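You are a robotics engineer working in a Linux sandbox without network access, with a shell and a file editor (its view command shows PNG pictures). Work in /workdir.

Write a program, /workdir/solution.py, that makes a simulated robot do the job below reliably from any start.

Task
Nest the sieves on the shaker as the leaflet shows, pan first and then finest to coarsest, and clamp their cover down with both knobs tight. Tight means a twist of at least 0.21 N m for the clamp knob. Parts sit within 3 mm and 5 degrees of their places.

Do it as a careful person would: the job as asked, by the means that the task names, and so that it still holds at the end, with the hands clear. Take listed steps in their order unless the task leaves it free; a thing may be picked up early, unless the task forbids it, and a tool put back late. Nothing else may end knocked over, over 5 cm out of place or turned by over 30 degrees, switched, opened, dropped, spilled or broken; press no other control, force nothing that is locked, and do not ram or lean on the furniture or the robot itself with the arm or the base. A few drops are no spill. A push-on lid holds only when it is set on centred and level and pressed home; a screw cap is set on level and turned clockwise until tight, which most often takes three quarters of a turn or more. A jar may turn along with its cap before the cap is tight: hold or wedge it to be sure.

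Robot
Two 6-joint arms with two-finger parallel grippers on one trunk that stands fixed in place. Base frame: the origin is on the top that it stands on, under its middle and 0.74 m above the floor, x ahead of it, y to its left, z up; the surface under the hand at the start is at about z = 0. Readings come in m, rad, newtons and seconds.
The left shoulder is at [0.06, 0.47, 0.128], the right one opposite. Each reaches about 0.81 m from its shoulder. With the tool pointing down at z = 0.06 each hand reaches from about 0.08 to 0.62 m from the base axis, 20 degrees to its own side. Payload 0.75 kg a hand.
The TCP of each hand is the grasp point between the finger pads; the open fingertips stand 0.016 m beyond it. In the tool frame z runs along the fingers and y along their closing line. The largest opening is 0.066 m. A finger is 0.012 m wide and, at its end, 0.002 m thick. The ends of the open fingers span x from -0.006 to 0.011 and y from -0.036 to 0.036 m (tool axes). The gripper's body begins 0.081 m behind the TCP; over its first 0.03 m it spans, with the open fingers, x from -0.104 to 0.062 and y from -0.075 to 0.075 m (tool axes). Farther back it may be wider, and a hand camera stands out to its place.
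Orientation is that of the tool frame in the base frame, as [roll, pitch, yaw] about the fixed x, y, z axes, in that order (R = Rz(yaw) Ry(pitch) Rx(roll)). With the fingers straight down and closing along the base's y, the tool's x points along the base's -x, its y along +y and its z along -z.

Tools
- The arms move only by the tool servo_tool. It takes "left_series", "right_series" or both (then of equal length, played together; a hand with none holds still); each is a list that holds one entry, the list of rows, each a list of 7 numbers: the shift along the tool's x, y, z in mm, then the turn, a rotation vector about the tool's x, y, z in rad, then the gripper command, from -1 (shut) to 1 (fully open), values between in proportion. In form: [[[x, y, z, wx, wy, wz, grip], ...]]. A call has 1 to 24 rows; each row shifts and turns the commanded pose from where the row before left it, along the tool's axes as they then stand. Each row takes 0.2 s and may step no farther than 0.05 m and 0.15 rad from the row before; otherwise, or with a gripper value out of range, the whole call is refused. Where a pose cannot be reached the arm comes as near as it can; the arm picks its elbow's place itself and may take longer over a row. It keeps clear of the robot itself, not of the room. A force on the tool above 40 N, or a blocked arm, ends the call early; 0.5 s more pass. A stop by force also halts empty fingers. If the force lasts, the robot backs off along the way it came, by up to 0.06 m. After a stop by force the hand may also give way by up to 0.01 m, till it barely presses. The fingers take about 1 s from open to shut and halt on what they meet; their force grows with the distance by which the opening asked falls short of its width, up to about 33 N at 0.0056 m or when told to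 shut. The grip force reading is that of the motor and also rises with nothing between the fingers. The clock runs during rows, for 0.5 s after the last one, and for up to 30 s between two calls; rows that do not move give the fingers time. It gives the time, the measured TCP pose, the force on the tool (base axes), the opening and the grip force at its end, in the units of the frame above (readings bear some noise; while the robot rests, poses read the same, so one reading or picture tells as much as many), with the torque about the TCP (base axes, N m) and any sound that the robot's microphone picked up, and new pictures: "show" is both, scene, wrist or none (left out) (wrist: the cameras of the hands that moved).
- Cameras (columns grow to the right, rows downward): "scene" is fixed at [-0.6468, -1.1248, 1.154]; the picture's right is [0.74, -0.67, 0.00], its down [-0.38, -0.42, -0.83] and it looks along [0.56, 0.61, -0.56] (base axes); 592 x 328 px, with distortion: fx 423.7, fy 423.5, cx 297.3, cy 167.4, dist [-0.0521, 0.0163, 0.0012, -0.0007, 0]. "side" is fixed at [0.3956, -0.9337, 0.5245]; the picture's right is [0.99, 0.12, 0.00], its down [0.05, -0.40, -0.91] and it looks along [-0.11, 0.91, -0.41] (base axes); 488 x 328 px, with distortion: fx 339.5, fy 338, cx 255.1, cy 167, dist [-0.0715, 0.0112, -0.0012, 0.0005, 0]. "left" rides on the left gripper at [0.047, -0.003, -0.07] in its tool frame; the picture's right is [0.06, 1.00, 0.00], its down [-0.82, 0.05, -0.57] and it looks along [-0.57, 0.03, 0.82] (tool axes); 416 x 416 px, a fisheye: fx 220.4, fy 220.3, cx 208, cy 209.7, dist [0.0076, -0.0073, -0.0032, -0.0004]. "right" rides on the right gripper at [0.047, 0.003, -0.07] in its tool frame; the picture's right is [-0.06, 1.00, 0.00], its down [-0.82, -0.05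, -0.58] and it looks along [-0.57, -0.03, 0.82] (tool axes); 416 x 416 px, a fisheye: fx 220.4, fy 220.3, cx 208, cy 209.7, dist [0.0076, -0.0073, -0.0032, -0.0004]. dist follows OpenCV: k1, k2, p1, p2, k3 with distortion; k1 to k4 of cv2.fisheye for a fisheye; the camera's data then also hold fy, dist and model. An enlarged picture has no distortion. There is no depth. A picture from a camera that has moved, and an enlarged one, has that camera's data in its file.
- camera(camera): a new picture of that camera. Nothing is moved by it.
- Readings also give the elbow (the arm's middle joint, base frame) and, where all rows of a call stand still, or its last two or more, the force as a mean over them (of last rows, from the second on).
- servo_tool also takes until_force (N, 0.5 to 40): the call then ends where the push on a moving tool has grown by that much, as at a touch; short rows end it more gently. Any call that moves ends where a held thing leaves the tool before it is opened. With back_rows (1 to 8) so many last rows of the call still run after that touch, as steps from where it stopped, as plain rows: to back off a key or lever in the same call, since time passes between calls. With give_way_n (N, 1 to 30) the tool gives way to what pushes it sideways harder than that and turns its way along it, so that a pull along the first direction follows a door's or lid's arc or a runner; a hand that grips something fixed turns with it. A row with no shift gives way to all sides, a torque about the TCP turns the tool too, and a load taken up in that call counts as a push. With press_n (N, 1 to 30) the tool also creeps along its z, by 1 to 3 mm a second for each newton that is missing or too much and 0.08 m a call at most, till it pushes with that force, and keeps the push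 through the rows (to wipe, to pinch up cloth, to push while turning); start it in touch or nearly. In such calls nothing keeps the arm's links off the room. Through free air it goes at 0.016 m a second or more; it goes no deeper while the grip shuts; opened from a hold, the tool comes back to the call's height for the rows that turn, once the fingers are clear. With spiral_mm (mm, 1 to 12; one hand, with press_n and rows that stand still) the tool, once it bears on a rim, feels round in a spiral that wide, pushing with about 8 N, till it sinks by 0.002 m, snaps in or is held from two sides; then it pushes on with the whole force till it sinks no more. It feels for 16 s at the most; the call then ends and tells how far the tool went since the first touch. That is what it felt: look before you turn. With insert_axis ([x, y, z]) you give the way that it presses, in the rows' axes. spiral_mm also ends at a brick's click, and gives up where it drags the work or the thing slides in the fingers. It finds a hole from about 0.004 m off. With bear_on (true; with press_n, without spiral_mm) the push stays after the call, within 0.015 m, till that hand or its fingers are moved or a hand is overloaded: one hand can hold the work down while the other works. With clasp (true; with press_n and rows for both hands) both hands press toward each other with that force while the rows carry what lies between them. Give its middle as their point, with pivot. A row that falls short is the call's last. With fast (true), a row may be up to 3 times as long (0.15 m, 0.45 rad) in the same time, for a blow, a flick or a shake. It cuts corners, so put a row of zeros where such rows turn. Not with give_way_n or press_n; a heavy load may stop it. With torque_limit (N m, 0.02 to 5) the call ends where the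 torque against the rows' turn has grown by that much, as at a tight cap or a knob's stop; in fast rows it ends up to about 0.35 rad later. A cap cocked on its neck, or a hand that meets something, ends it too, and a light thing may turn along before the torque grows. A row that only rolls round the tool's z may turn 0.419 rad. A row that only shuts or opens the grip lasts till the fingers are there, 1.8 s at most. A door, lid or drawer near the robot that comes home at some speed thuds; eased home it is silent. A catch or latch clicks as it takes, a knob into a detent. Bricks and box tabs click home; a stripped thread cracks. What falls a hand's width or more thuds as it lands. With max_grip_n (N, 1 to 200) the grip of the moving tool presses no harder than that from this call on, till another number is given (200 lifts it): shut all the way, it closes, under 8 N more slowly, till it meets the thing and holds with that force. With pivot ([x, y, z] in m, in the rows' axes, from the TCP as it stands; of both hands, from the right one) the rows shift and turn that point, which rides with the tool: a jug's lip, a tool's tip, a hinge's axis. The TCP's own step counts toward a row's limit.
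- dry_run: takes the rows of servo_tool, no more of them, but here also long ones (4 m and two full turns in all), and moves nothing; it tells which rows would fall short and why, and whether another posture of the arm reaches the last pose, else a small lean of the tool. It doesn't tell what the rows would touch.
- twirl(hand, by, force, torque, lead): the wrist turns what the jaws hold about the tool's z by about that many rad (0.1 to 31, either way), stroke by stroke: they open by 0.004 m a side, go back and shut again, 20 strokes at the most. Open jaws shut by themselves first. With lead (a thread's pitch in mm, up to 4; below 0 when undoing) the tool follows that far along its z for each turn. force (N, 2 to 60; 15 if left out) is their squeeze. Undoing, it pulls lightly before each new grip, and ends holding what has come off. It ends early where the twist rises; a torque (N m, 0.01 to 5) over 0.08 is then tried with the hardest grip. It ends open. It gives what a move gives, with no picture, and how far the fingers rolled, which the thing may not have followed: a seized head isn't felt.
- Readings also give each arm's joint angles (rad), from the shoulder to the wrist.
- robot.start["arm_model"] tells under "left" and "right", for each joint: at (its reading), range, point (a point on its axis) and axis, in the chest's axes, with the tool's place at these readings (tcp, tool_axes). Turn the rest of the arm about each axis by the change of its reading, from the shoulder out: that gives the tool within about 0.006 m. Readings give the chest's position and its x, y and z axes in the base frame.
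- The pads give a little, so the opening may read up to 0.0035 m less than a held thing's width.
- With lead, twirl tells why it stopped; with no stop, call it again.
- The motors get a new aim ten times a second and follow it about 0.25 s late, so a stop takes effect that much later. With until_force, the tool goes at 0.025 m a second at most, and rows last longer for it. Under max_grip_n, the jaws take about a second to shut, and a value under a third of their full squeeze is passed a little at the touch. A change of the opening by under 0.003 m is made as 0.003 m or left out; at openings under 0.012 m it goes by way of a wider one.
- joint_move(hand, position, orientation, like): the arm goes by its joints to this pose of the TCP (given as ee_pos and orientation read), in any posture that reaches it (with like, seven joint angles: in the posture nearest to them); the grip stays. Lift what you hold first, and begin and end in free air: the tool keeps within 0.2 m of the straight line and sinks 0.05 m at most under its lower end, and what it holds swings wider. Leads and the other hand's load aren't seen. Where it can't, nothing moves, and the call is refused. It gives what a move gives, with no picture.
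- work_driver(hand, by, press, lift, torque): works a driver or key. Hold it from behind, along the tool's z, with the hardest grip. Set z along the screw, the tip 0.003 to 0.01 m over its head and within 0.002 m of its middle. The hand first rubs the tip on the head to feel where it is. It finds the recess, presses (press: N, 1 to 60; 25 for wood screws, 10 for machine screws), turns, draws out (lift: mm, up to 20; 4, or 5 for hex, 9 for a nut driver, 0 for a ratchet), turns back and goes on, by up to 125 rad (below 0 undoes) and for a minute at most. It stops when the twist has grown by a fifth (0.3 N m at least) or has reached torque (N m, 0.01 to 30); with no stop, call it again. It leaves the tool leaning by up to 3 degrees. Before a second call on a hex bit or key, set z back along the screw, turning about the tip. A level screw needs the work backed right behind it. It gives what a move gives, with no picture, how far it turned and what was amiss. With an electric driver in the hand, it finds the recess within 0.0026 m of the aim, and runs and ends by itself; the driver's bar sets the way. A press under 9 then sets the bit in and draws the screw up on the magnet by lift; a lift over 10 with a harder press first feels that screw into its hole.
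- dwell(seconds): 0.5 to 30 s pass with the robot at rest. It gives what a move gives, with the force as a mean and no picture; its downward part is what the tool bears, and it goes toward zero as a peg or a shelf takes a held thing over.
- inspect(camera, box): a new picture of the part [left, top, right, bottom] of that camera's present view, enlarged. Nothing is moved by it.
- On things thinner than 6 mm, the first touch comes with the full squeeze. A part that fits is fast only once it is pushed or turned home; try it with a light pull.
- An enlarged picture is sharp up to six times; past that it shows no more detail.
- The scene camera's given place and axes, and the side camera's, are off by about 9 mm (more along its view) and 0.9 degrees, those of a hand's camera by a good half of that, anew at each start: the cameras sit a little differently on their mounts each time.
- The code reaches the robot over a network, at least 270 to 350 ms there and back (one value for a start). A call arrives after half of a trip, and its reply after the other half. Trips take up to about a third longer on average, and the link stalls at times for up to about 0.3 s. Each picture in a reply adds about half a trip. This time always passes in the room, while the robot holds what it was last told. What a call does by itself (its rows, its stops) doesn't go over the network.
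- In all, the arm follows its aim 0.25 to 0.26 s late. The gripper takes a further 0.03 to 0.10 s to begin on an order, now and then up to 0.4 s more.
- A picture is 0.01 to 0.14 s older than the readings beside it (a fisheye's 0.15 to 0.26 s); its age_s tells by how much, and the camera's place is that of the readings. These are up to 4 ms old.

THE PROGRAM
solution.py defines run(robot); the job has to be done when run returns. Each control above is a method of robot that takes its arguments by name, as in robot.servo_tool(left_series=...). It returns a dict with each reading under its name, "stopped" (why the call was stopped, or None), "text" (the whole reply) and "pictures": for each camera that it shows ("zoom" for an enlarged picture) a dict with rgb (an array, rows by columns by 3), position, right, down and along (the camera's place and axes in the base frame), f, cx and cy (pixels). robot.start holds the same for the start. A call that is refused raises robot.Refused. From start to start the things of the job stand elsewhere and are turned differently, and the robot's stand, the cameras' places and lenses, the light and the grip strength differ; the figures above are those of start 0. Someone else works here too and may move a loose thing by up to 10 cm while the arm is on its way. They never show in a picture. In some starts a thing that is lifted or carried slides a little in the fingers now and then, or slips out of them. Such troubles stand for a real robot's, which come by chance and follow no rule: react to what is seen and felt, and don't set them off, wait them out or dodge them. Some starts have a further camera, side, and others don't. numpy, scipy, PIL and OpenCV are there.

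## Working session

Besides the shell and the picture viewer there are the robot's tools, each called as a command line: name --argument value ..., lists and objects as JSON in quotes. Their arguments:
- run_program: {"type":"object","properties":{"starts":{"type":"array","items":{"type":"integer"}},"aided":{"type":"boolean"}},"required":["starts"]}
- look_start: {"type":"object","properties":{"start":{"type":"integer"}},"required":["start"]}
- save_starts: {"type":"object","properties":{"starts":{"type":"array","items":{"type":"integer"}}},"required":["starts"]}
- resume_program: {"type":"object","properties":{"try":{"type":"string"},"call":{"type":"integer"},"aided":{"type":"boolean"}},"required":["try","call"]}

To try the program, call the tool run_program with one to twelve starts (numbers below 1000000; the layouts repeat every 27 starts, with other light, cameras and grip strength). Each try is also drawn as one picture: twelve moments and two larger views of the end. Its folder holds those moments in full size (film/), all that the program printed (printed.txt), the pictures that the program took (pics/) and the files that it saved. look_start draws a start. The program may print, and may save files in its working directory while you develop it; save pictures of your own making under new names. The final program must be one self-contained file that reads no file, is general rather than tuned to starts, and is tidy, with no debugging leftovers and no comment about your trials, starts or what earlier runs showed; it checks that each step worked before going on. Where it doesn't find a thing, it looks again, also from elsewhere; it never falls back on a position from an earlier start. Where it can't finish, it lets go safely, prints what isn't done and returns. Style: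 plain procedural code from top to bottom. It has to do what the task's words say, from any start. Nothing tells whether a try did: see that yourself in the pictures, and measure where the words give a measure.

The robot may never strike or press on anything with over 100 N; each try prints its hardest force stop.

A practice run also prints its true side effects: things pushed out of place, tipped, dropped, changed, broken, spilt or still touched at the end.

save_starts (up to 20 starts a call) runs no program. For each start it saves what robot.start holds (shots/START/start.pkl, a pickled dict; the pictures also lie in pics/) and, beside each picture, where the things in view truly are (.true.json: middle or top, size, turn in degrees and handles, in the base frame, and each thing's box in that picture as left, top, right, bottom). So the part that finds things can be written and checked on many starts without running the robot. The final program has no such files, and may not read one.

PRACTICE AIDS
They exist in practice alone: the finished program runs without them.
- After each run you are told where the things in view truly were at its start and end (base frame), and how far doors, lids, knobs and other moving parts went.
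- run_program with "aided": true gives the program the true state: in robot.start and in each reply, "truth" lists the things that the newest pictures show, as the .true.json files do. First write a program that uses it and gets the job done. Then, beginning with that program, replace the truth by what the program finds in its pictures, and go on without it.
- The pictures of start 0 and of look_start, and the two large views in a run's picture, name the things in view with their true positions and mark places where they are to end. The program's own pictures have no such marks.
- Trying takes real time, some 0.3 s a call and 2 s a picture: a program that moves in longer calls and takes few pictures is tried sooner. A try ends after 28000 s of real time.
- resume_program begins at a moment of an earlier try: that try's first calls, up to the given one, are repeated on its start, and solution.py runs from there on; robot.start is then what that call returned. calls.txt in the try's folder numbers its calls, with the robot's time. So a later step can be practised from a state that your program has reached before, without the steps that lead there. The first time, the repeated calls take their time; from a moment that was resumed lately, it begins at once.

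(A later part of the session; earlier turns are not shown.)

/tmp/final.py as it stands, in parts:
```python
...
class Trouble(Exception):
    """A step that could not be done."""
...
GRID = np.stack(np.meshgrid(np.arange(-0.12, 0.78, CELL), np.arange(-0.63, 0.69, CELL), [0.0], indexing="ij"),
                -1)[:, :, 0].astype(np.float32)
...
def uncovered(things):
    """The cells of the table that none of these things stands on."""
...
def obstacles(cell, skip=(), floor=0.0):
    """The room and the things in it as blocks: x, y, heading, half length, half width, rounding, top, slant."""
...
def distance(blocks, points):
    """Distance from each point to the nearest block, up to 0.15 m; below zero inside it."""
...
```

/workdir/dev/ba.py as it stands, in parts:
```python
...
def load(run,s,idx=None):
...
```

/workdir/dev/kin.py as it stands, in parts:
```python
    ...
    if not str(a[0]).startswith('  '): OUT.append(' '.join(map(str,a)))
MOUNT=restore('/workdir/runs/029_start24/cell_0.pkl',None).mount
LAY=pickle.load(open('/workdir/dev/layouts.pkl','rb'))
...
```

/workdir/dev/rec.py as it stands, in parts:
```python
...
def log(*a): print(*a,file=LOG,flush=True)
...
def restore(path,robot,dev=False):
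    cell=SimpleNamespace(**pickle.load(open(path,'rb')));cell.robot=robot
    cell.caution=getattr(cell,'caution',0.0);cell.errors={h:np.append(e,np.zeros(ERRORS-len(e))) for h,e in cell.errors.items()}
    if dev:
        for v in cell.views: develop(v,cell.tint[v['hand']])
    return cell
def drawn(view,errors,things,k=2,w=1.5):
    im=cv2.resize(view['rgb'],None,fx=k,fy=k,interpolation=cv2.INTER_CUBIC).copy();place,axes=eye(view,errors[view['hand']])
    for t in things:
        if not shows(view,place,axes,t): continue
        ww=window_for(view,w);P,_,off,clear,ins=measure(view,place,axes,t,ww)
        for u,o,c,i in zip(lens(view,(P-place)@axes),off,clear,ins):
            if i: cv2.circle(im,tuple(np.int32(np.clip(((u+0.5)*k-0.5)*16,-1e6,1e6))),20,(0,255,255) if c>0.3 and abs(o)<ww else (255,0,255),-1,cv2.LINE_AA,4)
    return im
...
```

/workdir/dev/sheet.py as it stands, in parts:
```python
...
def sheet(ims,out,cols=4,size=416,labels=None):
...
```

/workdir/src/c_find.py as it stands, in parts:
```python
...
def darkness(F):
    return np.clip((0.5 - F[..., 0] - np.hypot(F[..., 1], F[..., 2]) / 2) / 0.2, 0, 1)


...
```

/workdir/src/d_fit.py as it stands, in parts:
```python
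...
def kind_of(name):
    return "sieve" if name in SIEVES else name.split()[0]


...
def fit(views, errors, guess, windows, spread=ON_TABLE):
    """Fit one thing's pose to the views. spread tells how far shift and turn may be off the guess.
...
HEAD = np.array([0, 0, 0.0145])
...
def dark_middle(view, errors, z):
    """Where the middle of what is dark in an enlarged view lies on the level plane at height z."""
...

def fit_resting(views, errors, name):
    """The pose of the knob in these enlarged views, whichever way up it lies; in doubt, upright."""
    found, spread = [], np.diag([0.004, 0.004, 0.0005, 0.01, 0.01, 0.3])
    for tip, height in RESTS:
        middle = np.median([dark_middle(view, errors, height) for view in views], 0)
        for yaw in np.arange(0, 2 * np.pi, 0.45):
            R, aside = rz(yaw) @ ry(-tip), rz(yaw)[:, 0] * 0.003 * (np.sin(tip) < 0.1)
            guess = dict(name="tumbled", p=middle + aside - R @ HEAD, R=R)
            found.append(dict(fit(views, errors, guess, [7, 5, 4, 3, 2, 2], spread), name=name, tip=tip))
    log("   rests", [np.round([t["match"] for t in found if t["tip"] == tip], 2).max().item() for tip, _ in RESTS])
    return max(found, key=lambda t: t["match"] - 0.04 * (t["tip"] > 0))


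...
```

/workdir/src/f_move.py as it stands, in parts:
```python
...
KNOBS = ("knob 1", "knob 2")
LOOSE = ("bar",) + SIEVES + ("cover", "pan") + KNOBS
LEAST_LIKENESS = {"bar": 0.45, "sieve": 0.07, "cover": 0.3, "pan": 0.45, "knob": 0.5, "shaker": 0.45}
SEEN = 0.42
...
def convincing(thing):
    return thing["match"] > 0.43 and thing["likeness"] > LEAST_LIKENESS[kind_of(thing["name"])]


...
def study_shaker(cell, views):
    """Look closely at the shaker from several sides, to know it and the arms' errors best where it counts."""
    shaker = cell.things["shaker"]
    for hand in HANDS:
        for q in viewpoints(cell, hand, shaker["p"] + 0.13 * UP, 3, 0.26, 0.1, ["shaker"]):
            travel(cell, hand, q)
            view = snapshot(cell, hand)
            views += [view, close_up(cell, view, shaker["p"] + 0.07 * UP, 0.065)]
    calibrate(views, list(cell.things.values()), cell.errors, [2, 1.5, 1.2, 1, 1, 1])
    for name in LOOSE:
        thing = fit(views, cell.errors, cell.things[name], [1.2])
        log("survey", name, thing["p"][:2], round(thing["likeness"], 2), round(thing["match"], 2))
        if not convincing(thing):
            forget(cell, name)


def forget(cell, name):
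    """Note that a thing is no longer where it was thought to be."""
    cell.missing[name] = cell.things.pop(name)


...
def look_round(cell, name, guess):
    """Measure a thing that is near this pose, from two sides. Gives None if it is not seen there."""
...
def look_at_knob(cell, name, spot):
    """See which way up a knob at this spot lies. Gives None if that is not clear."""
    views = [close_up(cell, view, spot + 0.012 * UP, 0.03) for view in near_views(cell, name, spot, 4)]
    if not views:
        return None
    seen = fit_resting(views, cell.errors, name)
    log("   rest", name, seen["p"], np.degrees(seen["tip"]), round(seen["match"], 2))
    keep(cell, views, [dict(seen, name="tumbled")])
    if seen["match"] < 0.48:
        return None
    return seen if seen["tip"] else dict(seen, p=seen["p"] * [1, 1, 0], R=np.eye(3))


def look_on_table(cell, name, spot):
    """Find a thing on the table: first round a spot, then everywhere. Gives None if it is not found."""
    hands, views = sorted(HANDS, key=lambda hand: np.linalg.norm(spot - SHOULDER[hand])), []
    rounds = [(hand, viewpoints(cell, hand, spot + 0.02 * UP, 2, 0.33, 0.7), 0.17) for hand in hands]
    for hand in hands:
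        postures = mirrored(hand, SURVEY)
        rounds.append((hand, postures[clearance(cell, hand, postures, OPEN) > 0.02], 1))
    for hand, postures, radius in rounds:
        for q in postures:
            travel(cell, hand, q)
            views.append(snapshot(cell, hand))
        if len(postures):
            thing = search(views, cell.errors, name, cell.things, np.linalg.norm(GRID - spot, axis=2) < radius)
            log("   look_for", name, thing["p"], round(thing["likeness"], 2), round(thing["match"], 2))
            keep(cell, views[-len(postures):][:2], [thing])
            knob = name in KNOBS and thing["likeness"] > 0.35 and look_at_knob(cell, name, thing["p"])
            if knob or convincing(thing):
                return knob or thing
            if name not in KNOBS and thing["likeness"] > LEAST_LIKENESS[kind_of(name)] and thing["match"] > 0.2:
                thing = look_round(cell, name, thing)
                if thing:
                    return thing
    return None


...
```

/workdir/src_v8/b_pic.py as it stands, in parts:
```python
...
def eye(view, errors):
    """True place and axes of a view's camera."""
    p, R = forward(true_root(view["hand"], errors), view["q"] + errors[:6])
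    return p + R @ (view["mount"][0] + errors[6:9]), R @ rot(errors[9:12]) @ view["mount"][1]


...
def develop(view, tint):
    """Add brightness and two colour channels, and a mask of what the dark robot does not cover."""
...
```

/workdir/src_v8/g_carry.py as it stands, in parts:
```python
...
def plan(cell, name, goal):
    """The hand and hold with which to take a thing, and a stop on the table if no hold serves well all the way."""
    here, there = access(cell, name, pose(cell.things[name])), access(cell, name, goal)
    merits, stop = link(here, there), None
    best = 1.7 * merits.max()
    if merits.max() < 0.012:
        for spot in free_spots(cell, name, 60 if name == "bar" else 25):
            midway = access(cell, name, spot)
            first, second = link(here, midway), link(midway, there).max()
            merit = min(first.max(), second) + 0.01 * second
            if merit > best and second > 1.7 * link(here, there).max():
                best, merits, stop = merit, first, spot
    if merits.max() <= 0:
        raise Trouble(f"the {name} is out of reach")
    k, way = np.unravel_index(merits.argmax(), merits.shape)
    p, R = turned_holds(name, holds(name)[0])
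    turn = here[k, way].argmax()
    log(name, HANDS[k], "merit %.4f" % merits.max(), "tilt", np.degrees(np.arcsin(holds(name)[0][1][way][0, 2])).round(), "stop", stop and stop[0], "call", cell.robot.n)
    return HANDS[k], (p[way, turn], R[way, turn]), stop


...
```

```bash
cd /workdir && ls -d runs/*/cell_0.pkl | sed 's#/cell_0.pkl##' > /tmp/dirs.txt; wc -l /tmp/dirs.txt; OMP_NUM_THREADS=1 OPENBLAS_NUM_THREADS=1 timeout 570 python dev/t80.py $(tail -58 /tmp/dirs.txt | tac) 2>&1 | tee /tmp/t80.out
```

```text
59 /tmp/dirs.txt
043_start78 cor 0.51/0.65 pan 0.76/0.75 kn1 0.73/0.84 kn2 0.80/0.80 k2 at [ 0.42  -0.115] | false 0.49/0.30 at [0.405 0.174] []
043_start69 cor 0.44/0.72 pan 0.73/0.76 kn1 0.90/0.85 kn2 0.79/0.83 k2 at [ 0.327 -0.172] | false 0.41/0.41 at [0.686 0.636] []
043_start68 cor 0.49/0.73 pan 0.68/0.82 kn1 0.89/0.87 kn2 0.90/0.83 k2 at [ 0.461 -0.114] | false 0.44/0.36 at [-0.065 -0.428] []
043_start67 cor 0.46/0.62 pan 0.76/0.79 kn1 0.93/0.78 kn2 0.88/0.76 k2 at [0.078 0.083] | false 0.62/0.34 at [0.483 0.574] []
043_start66 cor 0.58/0.71 pan 0.68/0.72 kn1 0.89/0.81 kn2 0.82/0.84 k2 at [ 0.568 -0.088] | false 0.27/0.22 at [0.369 0.168] ['blue']
043_start58 cor 0.65/0.84 pan 0.63/0.69 kn1 0.85/0.85 kn2 0.93/0.78 k2 at [0.579 0.055] | false 0.15/0.38 at [0.785 0.065] []
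043_start57 cor 0.49/0.72 pan 0.70/0.74 kn1 0.84/0.86 kn2 0.89/0.84 k2 at [ 0.405 -0.169] | false 0.24/0.37 at [0.621 0.404] []
043_start56 cor 0.59/0.75 pan 0.79/0.81 kn1 0.88/0.86 kn2 0.88/0.86 k2 at [ 0.548 -0.172] | false 0.31/0.23 at [0.391 0.163] []
043_start54 cor 0.52/0.67 pan 0.74/0.73 kn1 0.87/0.82 kn2 0.89/0.79 k2 at [ 0.646 -0.102] | false 0.25/0.18 at [-0.061  0.062] []
043_start53 cor 0.47/0.75 pan 0.66/0.73 kn1 0.94/0.88 kn2 0.82/0.81 k2 at [0.592 0.014] | false 0.28/0.40 at [0.521 0.681] []
043_start50 cor 0.68/0.76 pan 0.78/0.77 kn1 0.86/0.82 kn2 0.87/0.82 k2 at [ 0.127 -0.09 ] | false 0.31/0.31 at [0.599 0.677] []
043_start49 cor 0.49/0.73 pan 0.74/0.74 kn1 0.84/0.82 kn2 0.77/0.82 k2 at [ 0.317 -0.163] | false 0.23/0.56 at [-0.094  0.43 ] []
038_start48 cor 0.43/0.69 pan 0.68/0.69 kn1 0.90/0.84 kn2 0.94/0.81 k2 at [ 0.317 -0.119] | false 0.41/0.29 at [0.442 0.169] []
038_start47 cor 0.51/0.75 pan 0.69/0.70 kn1 0.87/0.79 kn2 0.80/0.82 k2 at [ 0.343 -0.22 ] | false 0.22/0.43 at [0.261 0.683] []
038_start46 cor 0.46/0.73 pan 0.68/0.78 kn1 0.93/0.89 kn2 0.95/0.88 k2 at [ 0.294 -0.007] | false 0.47/0.32 at [0.465 0.172] []
038_start45 cor 0.48/0.77 pan 0.69/0.78 kn1 0.87/0.88 kn2 0.93/0.84 k2 at [ 0.396 -0.375] | false 0.44/0.35 at [0.633 0.673] []
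038_start44 cor 0.60/0.77 pan 0.68/0.69 kn1 0.88/0.76 kn2 0.86/0.76 k2 at [ 0.588 -0.011] | false 0.26/0.23 at [0.39  0.213] []
038_start42 cor 0.40/0.71 pan 0.71/0.69 kn1 0.90/0.80 kn2 0.79/0.81 k2 at [ 0.326 -0.173] | false 0.36/0.42 at [0.688 0.637] []
038_start40 cor 0.42/0.66 pan 0.73/0.78 kn1 0.93/0.82 kn2 0.94/0.81 k2 at [0.451 0.032] | false 0.60/0.35 at [0.498 0.581] []
038_start36 cor 0.60/0.78 pan 0.66/0.73 kn1 0.95/0.86 kn2 0.96/0.85 k2 at [ 0.329 -0.061] | false 0.14/0.40 at [ 0.761 -0.537] []
038_start35 cor 0.48/0.72 pan 0.71/0.80 kn1 0.94/0.88 kn2 0.92/0.82 k2 at [ 0.65  -0.096] | false 0.45/0.37 at [0.198 0.633] []
038_start31 cor 0.67/0.87 pan 0.65/0.72 kn1 0.92/0.85 kn2 0.87/0.80 k2 at [0.58  0.054] | false 0.27/0.16 at [-0.073  0.059] []
038_start29 cor 0.60/0.79 pan 0.80/0.77 kn1 0.89/0.89 kn2 0.86/0.84 k2 at [ 0.548 -0.172] | false 0.59/0.00 at [0.711 0.675] []
036_start52 cor 0.52/0.78 pan 0.74/0.80 kn1 0.94/0.85 kn2 0.90/0.82 k2 at [ 0.565 -0.076] | false 0.23/0.42 at [0.5  0.68] []
036_start51 cor 0.43/0.64 pan 0.73/0.73 kn1 0.75/0.86 kn2 0.83/0.74 k2 at [ 0.419 -0.115] | false 0.28/0.30 at [0.596 0.674] []
036_start43 cor 0.57/0.80 pan 0.78/0.80 kn1 0.91/0.88 kn2 0.84/0.88 k2 at [ 0.478 -0.122] | false 0.29/0.39 at [0.612 0.682] []
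036_start41 cor 0.44/0.71 pan 0.65/0.75 kn1 0.85/0.84 kn2 0.87/0.75 k2 at [ 0.459 -0.114] | false 0.32/0.34 at [0.484 0.683] []
036_start39 cor 0.53/0.80 pan 0.67/0.74 kn1 0.93/0.85 kn2 0.90/0.82 k2 at [ 0.568 -0.089] | false 0.37/0.24 at [0.394 0.168] []
036_start38 cor 0.48/0.62 pan 0.75/0.61 kn1 0.90/0.67 kn2 0.77/0.66 k2 at [ 0.469 -0.281] | false 0.30/0.20 at [0.495 0.67 ] []
036_start37 cor 0.43/0.71 pan 0.70/0.75 kn1 0.88/0.87 kn2 0.89/0.83 k2 at [ 0.47  -0.221] | false 0.30/0.32 at [0.613 0.679] []
036_start34 cor 0.40/0.69 pan 0.68/0.72 kn1 0.88/0.76 kn2 0.88/0.75 k2 at [ 0.316 -0.292] | false 0.46/0.33 at [0.176 0.636] []
036_start33 cor 0.46/0.74 pan 0.74/0.73 kn1 0.94/0.86 kn2 0.91/0.77 k2 at [ 0.626 -0.223] | false 0.51/0.41 at [0.593 0.685] []
036_start32 cor 0.48/0.71 pan 0.68/0.77 kn1 0.95/0.87 kn2 0.92/0.84 k2 at [ 0.511 -0.196] | false 0.32/0.39 at [0.278 0.685] []
036_start28 cor 0.51/0.73 pan 0.68/0.73 kn1 0.91/0.84 kn2 0.83/0.86 k2 at [ 0.172 -0.124] | false 0.29/0.37 at [0.618 0.68 ] []
036_start27 cor 0.50/0.69 pan 0.72/0.82 kn1 0.86/0.86 kn2 0.89/0.79 k2 at [ 0.646 -0.104] | false 0.25/0.20 at [-0.063  0.062] []
031_start4 cor 0.65/0.84 pan 0.62/0.71 kn1 0.92/0.82 kn2 0.85/0.79 k2 at [0.578 0.055] | false 0.15/0.35 at [0.784 0.064] []
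031_start26 cor 0.54/0.78 pan 0.69/0.70 kn1 0.83/0.85 kn2 0.74/0.79 k2 at [0.593 0.014] | false 0.25/0.48 at [0.488 0.682] []
031_start24 cor 0.45/0.68 pan 0.74/0.74 kn1 0.86/0.78 kn2 0.74/0.84 k2 at [0.531 0.071] | false 0.37/0.30 at [0.407 0.173] []
031_start2 cor 0.56/0.76 pan 0.75/0.76 kn1 0.89/0.87 kn2 0.87/0.84 k2 at [ 0.547 -0.173] | false 0.32/0.31 at [0.391 0.163] []
031_start17 cor 0.58/0.74 pan 0.67/0.73 kn1 0.87/0.80 kn2 0.87/0.80 k2 at [ 0.587 -0.013] | false 0.21/0.30 at [0.393 0.213] []
031_start15 cor 0.44/0.73 pan 0.70/0.62 kn1 0.79/0.67 kn2 0.76/0.68 k2 at [ 0.327 -0.175] | false 0.40/0.31 at [0.192 0.636] []
031_start13 cor 0.47/0.72 pan 0.73/0.71 kn1 0.93/0.79 kn2 0.93/0.79 k2 at [0.453 0.033] | false 0.58/0.31 at [0.492 0.578] []
031_start12 cor 0.57/0.80 pan 0.67/0.67 kn1 0.91/0.80 kn2 0.82/0.82 k2 at [ 0.569 -0.089] | false 0.40/0.23 at [0.388 0.167] []
029_start9 cor 0.61/0.74 pan 0.64/0.62 kn1 0.94/0.78 kn2 0.94/0.73 k2 at [ 0.329 -0.061] | false 0.26/0.24 at [0.396 0.212] []
029_start8 cor 0.44/0.71 pan 0.68/0.57 kn1 0.95/0.79 kn2 0.89/0.72 k2 at [ 0.651 -0.096] | false 0.51/0.30 at [0.196 0.626] []
029_start4 cor 0.65/0.83 pan 0.63/0.70 kn1 0.92/0.82 kn2 0.86/0.78 k2 at [0.578 0.055] | false 0.16/0.36 at [ 0.782 -0.076] []
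029_start3 cor 0.49/0.75 pan 0.69/0.76 kn1 0.94/0.88 kn2 0.90/0.88 k2 at [ 0.138 -0.15 ] | false 0.20/0.41 at [0.632 0.406] []
029_start26 cor 0.59/0.80 pan 0.71/0.69 kn1 0.83/0.85 kn2 0.73/0.80 k2 at [0.593 0.014] | false 0.24/0.47 at [0.496 0.682] []
029_start24 cor 0.42/0.67 pan 0.74/0.70 kn1 0.73/0.85 kn2 0.85/0.78 k2 at [ 0.42  -0.117] | false 0.37/0.29 at [0.407 0.173] []
029_start2 cor 0.56/0.76 pan 0.75/0.76 kn1 0.89/0.87 kn2 0.88/0.86 k2 at [ 0.547 -0.173] | false 0.32/0.38 at [0.486 0.682] []
029_start19 cor 0.45/0.68 pan 0.69/0.71 kn1 0.93/0.83 kn2 0.87/0.80 k2 at [ 0.295 -0.009] | false 0.48/0.31 at [0.463 0.17 ] []
029_start17 cor 0.58/0.74 pan 0.69/0.74 kn1 0.89/0.81 kn2 0.87/0.79 k2 at [ 0.587 -0.012] | false 0.21/0.28 at [0.391 0.213] []
029_start15 cor 0.45/0.73 pan 0.70/0.65 kn1 0.81/0.67 kn2 0.75/0.68 k2 at [ 0.327 -0.174] | false 0.37/0.30 at [0.612 0.629] []
029_start13 cor 0.48/0.71 pan 0.74/0.71 kn1 0.94/0.80 kn2 0.94/0.79 k2 at [0.452 0.034] | false 0.56/0.32 at [0.492 0.578] []
029_start12 cor 0.57/0.80 pan 0.67/0.68 kn1 0.84/0.84 kn2 0.91/0.81 k2 at [ 0.331 -0.121] | false 0.37/0.26 at [0.416 0.167] []
027_start3 cor 0.47/0.74 pan 0.70/0.77 kn1 0.93/0.88 kn2 0.90/0.88 k2 at [ 0.138 -0.15 ] | false 0.20/0.37 at [0.621 0.405] []
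027_start2 cor 0.55/0.76 pan 0.74/0.77 kn1 0.89/0.87 kn2 0.88/0.84 k2 at [ 0.548 -0.173] | false 0.31/0.32 at [0.392 0.162] []
027_start1 cor 0.49/0.73 pan 0.63/0.73 kn1 0.92/0.87 kn2 0.89/0.87 k2 at [ 0.173 -0.122] | false 0.35/0.36 at [0.618 0.682] []
```

```bash
cd /workdir && cat dev/t75.py; grep -l "rests" runs/*/log.txt
```

```text
exec(open('/workdir/dev/env.py').read())
d=sys.argv[1]
import glob
ids=[int(f.split('/k')[-1][:3]) for f in sorted(glob.glob(d+'/k*_tumbled.jpg'))]
for i in range(0,len(ids),4):
    V=[]
    for k in ids[i:i+4]:
        v,things,errors,tint=pickle.load(open(d+'/k%03d.pkl'%k,'rb'));V.append(develop(v,tint[v['hand']]))
    t=things[0];print(ids[i],np.degrees(t['tip']),round(t['match'],2),end='');s=fit_resting(V,errors,'knob 1')
    h=s['p']+s['R']@HEAD
    print('     ',np.degrees(s['tip']),h,[((dark_middle(v,errors,h[2])-h)[:2]*1e3).round(0).tolist() for v in V])
runs/041_start36/log.txt
runs/042_start47/log.txt
runs/043_start67/log.txt
runs/043_start78/log.txt
```

```bash
cd /workdir && head -16 runs/043_start66/log.txt; cat > dev/t81.py <<'E'
exec(open('/workdir/dev/env.py').read())
ims=[]
for d,ks in (('043_start78',(9,10,5,6)),('041_start36',None),('042_start47',None),('043_start67',None)):
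    d='runs/'+d
    ks=ks or [int(f.split('/k')[-1][:3]) for f in sorted(glob.glob(d+'/k*_tumbled.jpg'))][::2][:4]
    for k in ks:
        v,things,errors,tint=pickle.load(open(d+'/k%03d.pkl'%k,'rb'));develop(v,tint[v['hand']])
        g=cv2.GaussianBlur(v['rgb'].astype(np.float32),(0,0),2).mean(2)
        im=v['rgb'].copy();m=darkness(v['F'])*v['open']>0.5;im[m]=(im[m]*0.5+[128,0,0]).astype(np.uint8)
        im[v['open']<0.5]=(0,0,255)
        print(d,k,np.percentile(g,[2,10,25,50,75]).round())
        ims.append(im)
sheet(ims,'v/a.png',4,330)
E
python dev/t81.py
```

```text
survey bar [0.1147 0.0242] 0.73 0.7
survey blue [0.1864 0.3554] 0.2 0.47
survey green [ 0.1455 -0.1681] 0.3 0.69
survey yellow [0.4053 0.2347] 0.33 0.62
survey orange [ 0.2424 -0.3837] 0.27 0.87
survey red [0.1953 0.213 ] 0.31 0.77
survey cover [0.3625 0.4447] 0.58 0.68
survey pan [ 0.5787 -0.2271] 0.68 0.71
survey knob 1 [ 0.5668 -0.0887] 0.82 0.83
survey knob 2 [ 0.3301 -0.1196] 0.85 0.62
SAVED 0 call 82 clock None
SAVED 1 call 82 clock None
pan right merit 0.0227 tilt 35.0 stop None call 82
   hover pan [ 0.3  0.6 -0.7] 0.75 109
      k 1 call 86  
   load [-0.1  1.2 -0.3] turn [ 0.1 -0.1 -1. ] 0.72 72 width 0.0036
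runs/043_start78 9 [ 6. 15. 59. 75. 90.]
runs/043_start78 10 [ 5. 26. 62. 74. 97.]
runs/043_start78 5 [34. 42. 51. 67. 83.]
runs/043_start78 6 [32. 37. 42. 57. 87.]
runs/041_start36 3 [  7.  28.  91. 116. 151.]
runs/041_start36 5 [ 10.  26. 115. 124. 130.]
runs/041_start36 9 [ 14.  50. 103. 122. 127.]
runs/041_start36 11 [ 14.  57. 104. 118. 123.]
runs/042_start47 6 [  9.  48. 121. 129. 131.]
runs/042_start47 8 [  8.  30. 125. 142. 149.]
runs/042_start47 12 [ 11.  51. 110. 122. 135.]
runs/042_start47 14 [ 13.  36.  99. 119. 142.]
runs/043_start67 47 [ 18.  22.  84. 101. 124.]
runs/043_start67 49 [  9.  40.  84. 104. 134.]
```

View /workdir/v/a.png

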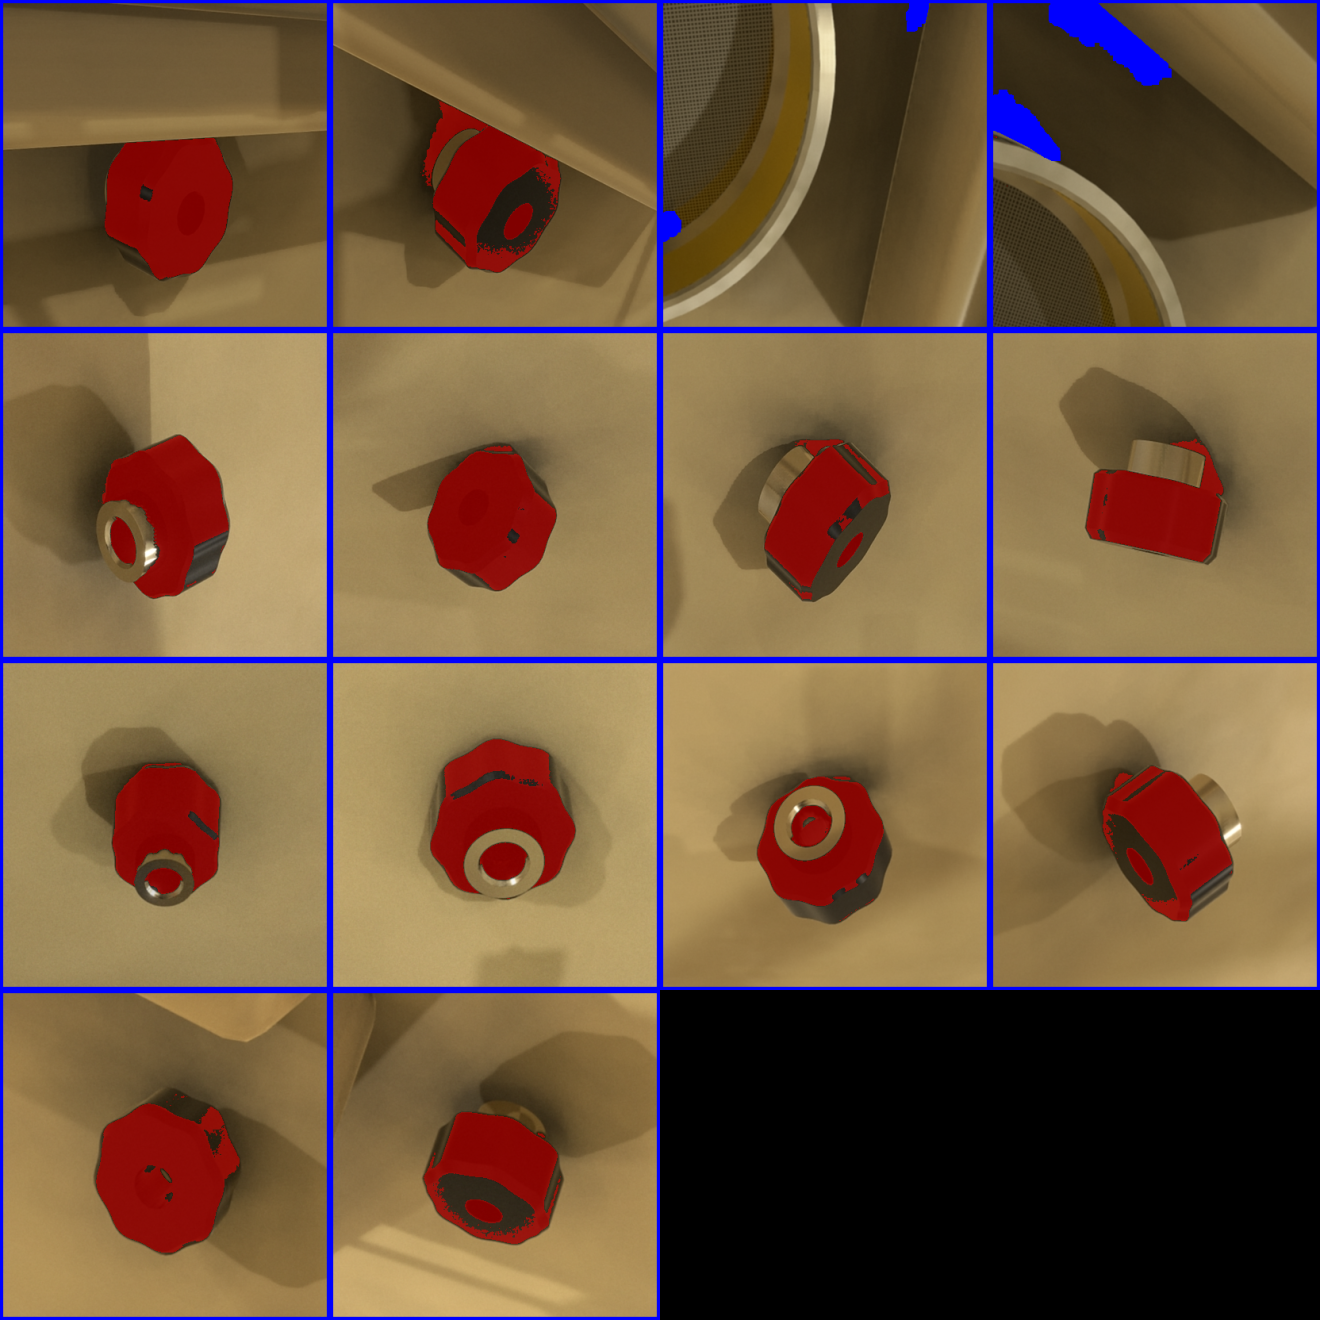

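```bash
cd /workdir && cat > dev/t82.py <<'E'
exec(open('/workdir/dev/env.py').read())
d='runs/043_start78'
sh=pickle.load(open(d+'/cell_0.pkl','rb'))['things']['shaker']
V=[]
for k in (9,10,11,12):
    v,things,errors,tint=pickle.load(open(d+'/k%03d.pkl'%k,'rb'));V.append(dict(develop(v,tint[v['hand']]),shaker=sh));print(v['hand'],eye(v,errors[v['hand']])[0],v['f'],v['rgb'].shape,dark_middle(v,errors,0.0145))
s=fit_resting(V,errors,'knob 1');print(s)
u=fit(V,errors,dict(name='tumbled',p=np.array([0.533,0.072,0]),R=np.eye(3)),[5,4,3,2,2],np.diag([0.004, 0.004, 0.0005, 0.01, 0.01, 0.3]));print(u)
sheet([drawn(v,errors,[dict(t,name='tumbled')],1) for t in (s,u) for v in V],'v/a.png',4,400)
E
python dev/t82.py
```

```text
right [ 0.4899 -0.0546  0.1417] 834.6 (416, 416, 3) [0.5325 0.0717 0.0145]
right [ 0.4994 -0.0931  0.115 ] 934.0 (416, 416, 3) [0.5298 0.0603 0.0145]
right [ 0.5001 -0.093   0.1139] 935.3 (416, 416, 3) [0.5299 0.0607 0.0145]
right [ 0.5014 -0.0923  0.1177] 911.1 (416, 416, 3) [0.5296 0.0615 0.0145]
   rests [0.44, 0.35, 0.41, 0.48]
{'name': 'knob 1', 'p': array([ 0.5275,  0.0661, -0.0001]), 'R': array([[-0.0886, -0.9958,  0.0208],
       [ 0.9957, -0.0892, -0.0269],
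       [ 0.0286,  0.0183,  0.9994]]), 'match': np.float64(0.44036206855092486), 'count': np.int64(253), 'tip': 0.0}
{'name': 'tumbled', 'p': array([0.533 , 0.0717, 0.0005]), 'R': array([[ 0.3461,  0.9381, -0.0135],
       [-0.9382,  0.3459, -0.0113],
       [-0.0059,  0.0165,  0.9998]]), 'match': np.float64(0.8432643576751968), 'count': np.int64(297)}
```

View /workdir/v/a.png

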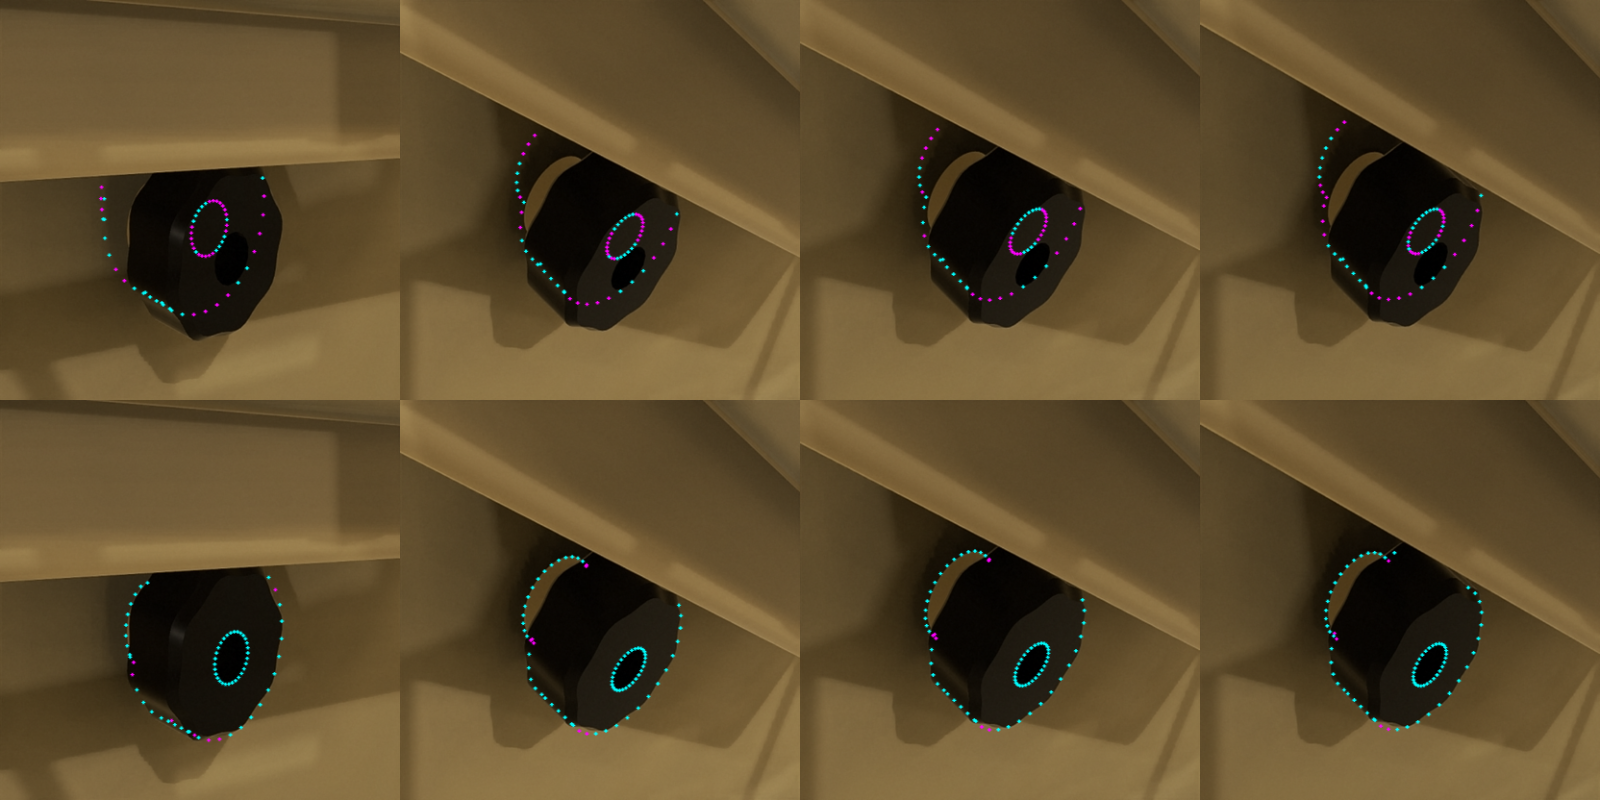

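```bash
cd /workdir && python - <<'E'
def sub(f,a,b):
    s=open(f).read();assert s.count(a)==1,(f,a,s.count(a));open(f,'w').write(s.replace(a,b))
sub('src/d_fit.py','''def fit_resting(views, errors, name):
    """The pose of the knob in these enlarged views, whichever way up it lies; in doubt, upright."""''','''def fit_resting(views, errors, name, spot):
    """The pose of the knob near a spot in these enlarged views, whichever way up it lies; in doubt, upright."""''')
sub('src/d_fit.py','''        middle = np.median([dark_middle(view, errors, height) for view in views], 0)
        for yaw in np.arange(0, 2 * np.pi, 0.45):
''','''        middles = np.median([dark_middle(view, errors, height) for view in views], 0), np.append(spot[:2], height)
        for middle, yaw in [(middle, yaw) for middle in middles for yaw in np.arange(0, 2 * np.pi, 0.45)]:
''')
sub('src/f_move.py','''    seen = fit_resting(views, cell.errors, name)
''','''    seen = fit_resting([dict(view, shaker=cell.things["shaker"]) for view in views], cell.errors, name, spot)
''')
sub('src/f_move.py','''"knob": 0.5, "shaker": 0.45}''','''"knob": 0.6, "shaker": 0.45}''')
sub('src/f_move.py','''    return thing["match"] > 0.43 and thing["likeness"] > LEAST_LIKENESS[kind_of(thing["name"])]''','''    kind = kind_of(thing["name"])
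    return thing["match"] > (0.5 if kind == "knob" else 0.43) and thing["likeness"] > LEAST_LIKENESS[kind]''')
E
cat > dev/t75.py <<'E'
exec(open('/workdir/dev/env.py').read())
import re
for d in sys.argv[1:]:
  spots=[np.array([float(x) for x in m.split()]) for m in re.findall(r'look_for knob \d \[([^\]]*)\][^\n]*\n[^\n]*\n(?:[^\n]*\n)??   rests',open(d+'/log.txt').read())]
  ids=[int(f.split('/k')[-1][:3]) for f in sorted(glob.glob(d+'/k*_tumbled.jpg'))]
  for i in range(0,len(ids),4):
    V=[]
    for k in ids[i:i+4]:
        v,things,errors,tint=pickle.load(open(d+'/k%03d.pkl'%k,'rb'));V.append(develop(v,tint[v['hand']]))
    if '78' in d: V=[dict(v,shaker=pickle.load(open(d+'/cell_0.pkl','rb'))['things']['shaker']) for v in V]
    t=things[0];print(d,ids[i],np.degrees(t['tip']),round(t['match'],2),end='');t0=time.time();s=fit_resting(V,errors,'knob 1',spots[i//4])
    h=s['p']+s['R']@HEAD
    print('     ',np.degrees(s['tip']),h,spots[i//4],round(time.time()-t0))
E
python dev/t75.py runs/041_start36 runs/042_start47 runs/043_start67 runs/043_start78; grep -h "survey knob" runs/0[34]*/log.txt | awk '{print $NF, $(NF-1)}' | sort -n | head -12
```

```text
runs/041_start36 3 90.0 0.75   rests [0.5, 0.48, 0.75, 0.32]
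      90.0 [ 0.3985 -0.2792  0.0135] [ 0.3981 -0.2791 -0.    ] 12
runs/041_start36 9 45.0 0.69   rests [0.41, 0.7, 0.41, 0.31]
      45.0 [0.2925 0.2589 0.0151] [ 0.2931  0.2587 -0.    ] 12
runs/041_start36 15 45.0 0.71   rests [0.47, 0.72, 0.49, 0.36]
      45.0 [ 0.4803 -0.1543  0.0148] [ 0.4798 -0.154   0.    ] 12
runs/041_start36 21 0.0 0.8   rests [0.83, 0.56, 0.53, 0.39]
      0.0 [ 0.5007 -0.4505  0.0138] [ 0.5003 -0.4504 -0.    ] 12
runs/041_start36 27 0.0 0.64   rests [0.7, 0.49, 0.45, 0.37]
      0.0 [0.2708 0.0524 0.0148] [ 0.2706  0.0528 -0.    ] 12
runs/042_start47 6 180.0 0.74   rests [0.52, 0.5, 0.44, 0.74]
      180.0 [ 0.3009 -0.1672  0.0054] [ 0.3025 -0.1671 -0.    ] 11
runs/042_start47 12 90.0 0.79   rests [0.45, 0.51, 0.79, 0.35]
      90.0 [0.2683 0.4061 0.0144] [ 0.2682  0.406  -0.    ] 12
runs/042_start47 18 45.0 0.73   rests [0.47, 0.72, 0.5, 0.36]
      45.0 [ 0.1917 -0.0446  0.0149] [ 0.1921 -0.0442  0.    ] 11
runs/042_start47 24 0.0 0.79   rests [0.79, 0.53, 0.48, 0.41]
      0.0 [ 0.307  -0.2414  0.0135] [ 0.3078 -0.2416 -0.    ] 11
runs/042_start47 42 45.0 0.73   rests [0.45, 0.73, 0.44, 0.34]
      45.0 [ 0.3169 -0.4493  0.014 ] [ 0.3173 -0.449  -0.    ] 11
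runs/042_start47 48 0.0 0.78   rests [0.78, 0.56, 0.54, 0.43]
      0.0 [ 0.5114 -0.2081  0.0142] [ 0.5114 -0.2083 -0.    ] 11
runs/042_start47 57 0.0 0.32   rests [0.57, 0.34, 0.35, 0.71]
      180.0 [0.133  0.0621 0.0071] [ 0.1432  0.0666 -0.    ] 11
runs/042_start47 68 0.0 0.73   rests [0.73, 0.51, 0.49, 0.41]
      0.0 [ 0.4897 -0.1486  0.0139] [ 0.4897 -0.1492 -0.    ] 11
runs/042_start47 77 180.0 0.74   rests [0.57, 0.42, 0.4, 0.75]
      180.0 [0.2267 0.0571 0.0068] [ 0.229   0.0622 -0.    ] 10
runs/042_start47 83 90.0 0.69   rests [0.42, 0.45, 0.69, 0.33]
      90.0 [ 0.2902 -0.2002  0.0135] [ 0.2898 -0.1987 -0.    ] 11
runs/042_start47 89 45.0 0.74   rests [0.47, 0.74, 0.47, 0.4]
      45.0 [ 0.4053 -0.4004  0.0143] [ 0.4057 -0.4007 -0.    ] 12
runs/042_start47 95 0.0 0.75   rests [0.75, 0.53, 0.48, 0.37]
      0.0 [ 0.547  -0.269   0.0136] [ 0.5466 -0.2693 -0.    ] 11
runs/042_start47 108 180.0 0.75   rests [0.43, 0.38, 0.39, 0.75]
      180.0 [ 0.7292 -0.3118  0.0058] [ 0.7224 -0.3104 -0.    ] 11
runs/042_start47 114 90.0 0.72   rests [0.45, 0.48, 0.72, 0.36]
      90.0 [ 0.2643 -0.1388  0.0139] [ 0.268  -0.1387 -0.    ] 11
runs/042_start47 120 45.0 0.69   rests [0.49, 0.69, 0.47, 0.38]
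      45.0 [ 0.4255 -0.2909  0.0145] [ 0.4251 -0.2917 -0.    ] 11
runs/042_start47 126 0.0 0.78   rests [0.78, 0.58, 0.53, 0.46]
      0.0 [ 0.5474 -0.1534  0.0139] [ 0.5467 -0.1539 -0.    ] 11
runs/042_start47 140 180.0 0.73   rests [0.53, 0.39, 0.4, 0.74]
      180.0 [ 0.465  -0.1363  0.0057] [ 0.4691 -0.1408 -0.    ] 10
runs/042_start47 146 90.0 0.7   rests [0.48, 0.5, 0.7, 0.37]
      90.0 [ 0.3992 -0.3745  0.0129] [ 0.3996 -0.3722  0.    ] 10
runs/042_start47 152 45.0 0.69   rests [0.49, 0.7, 0.48, 0.37]
      45.0 [ 0.4649 -0.1741  0.0147] [ 0.4653 -0.1741  0.    ] 11
runs/042_start47 158 0.0 0.74   rests [0.75, 0.55, 0.48, 0.41]
      0.0 [ 0.4046 -0.2554  0.0136] [ 0.4044 -0.2559 -0.    ] 11
runs/042_start47 167 90.0 0.39   rests [0.32, 0.41, 0.63, 0.29]
      90.0 [0.3353 0.067  0.0145] [ 0.3402  0.069  -0.    ] 11
runs/043_start67 47 0.0 0.75   rests [0.75, 0.55, 0.47, 0.38]
      0.0 [0.4526 0.0329 0.0152] [ 0.4528  0.0331 -0.    ] 11
runs/043_start78 3 90.0 0.24   rests [0.19, 0.2, 0.26, 0.15]
      90.0 [0.406  0.1734 0.016 ] [0.4061 0.174  0.    ] 12
runs/043_start78 9 180.0 0.45   rests [0.84, 0.53, 0.52, 0.48]
      0.0 [0.5328 0.0715 0.0151] [ 0.531   0.0722 -0.    ] 11
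0.33 0.37
0.34 0.36
0.41 0.47
0.44 0.52
0.5 0.66
0.55 0.8
0.56 0.74
0.57 0.7
0.57 0.74
0.58 0.78
0.59 0.73
0.59 0.93
```

```bash
cd /workdir && python - <<'E'
def sub(f,a,b):
    s=open(f).read();assert s.count(a)==1,(f,a,s.count(a));open(f,'w').write(s.replace(a,b))
sub('src/f_move.py','''        thing = fit(views, cell.errors, cell.things[name], [1.2])
''','''        thing = fit([dict(view, shaker=shaker) for view in views], cell.errors, cell.things[name], [1.2])
''')
sub('src/f_move.py','''    for hand, postures, radius in rounds:
''','''    region = distance(obstacles(cell)[1:], GRID) > 0
    for hand, postures, radius in rounds:
''')
sub('src/f_move.py','''cell.things, np.linalg.norm(GRID - spot, axis=2) < radius)
''','''cell.things, region & (np.linalg.norm(GRID - spot, axis=2) < radius))
''')
sub('src/f_move.py','''            knob = name in KNOBS and thing["likeness"] > 0.35 and look_at_knob(cell, name, thing["p"])
            if knob or convincing(thing):
                return knob or thing
            if name not in KNOBS and thing["likeness"] > LEAST_LIKENESS[kind_of(name)] and thing["match"] > 0.2:
                thing = look_round(cell, name, thing)
                if thing:
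                    return thing
''','''            seen = thing if convincing(thing) else None
            if name in KNOBS and thing["likeness"] > 0.35:
                seen = look_at_knob(cell, name, thing["p"]) or seen
                region &= np.linalg.norm(GRID - thing["p"], axis=2) > 0.02
            elif not seen and thing["likeness"] > LEAST_LIKENESS[kind_of(name)] and thing["match"] > 0.2:
                seen = look_round(cell, name, thing)
            if seen:
                return seen
''')
sub('src/g_carry.py','''    if merits.max() <= 0:
        raise Trouble(f"the {name} is out of reach")
''','''    if merits.max() <= 0:
        forget(cell, name)
        raise Trouble(f"the {name} is out of reach")
''')
E
cat > dev/t83.py <<'E'
exec(open('/workdir/dev/env.py').read())
ims=[]
for d in ('043_start78','043_start67','043_start66'):
    cell=restore(f'runs/{d}/cell_0.pkl',None)
    t=time.time();r=distance(obstacles(cell)[1:], GRID) > 0;print(time.time()-t,r.shape,cell.leaflet,cell.things['shaker']['p'])
    ims.append(np.dstack([r*255,uncovered(cell.things.values())*255,r*0]).astype(np.uint8)[::-1,::-1])
sheet(ims,'v/a.png',3,440)
E
python dev/t83.py && ./b.sh full && python final.py /tmp/f.py
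```

```text
0.02363133430480957 (300, 440) [0.568 0.208] [0.4332 0.0469 0.    ]
0.017497777938842773 (300, 440) [0.46  0.109] [ 0.3343 -0.0604 -0.    ]
0.01784801483154297 (300, 440) [0.49 0.16] [0.3807 0.0417 0.    ]
1856 lines; longest 124
```

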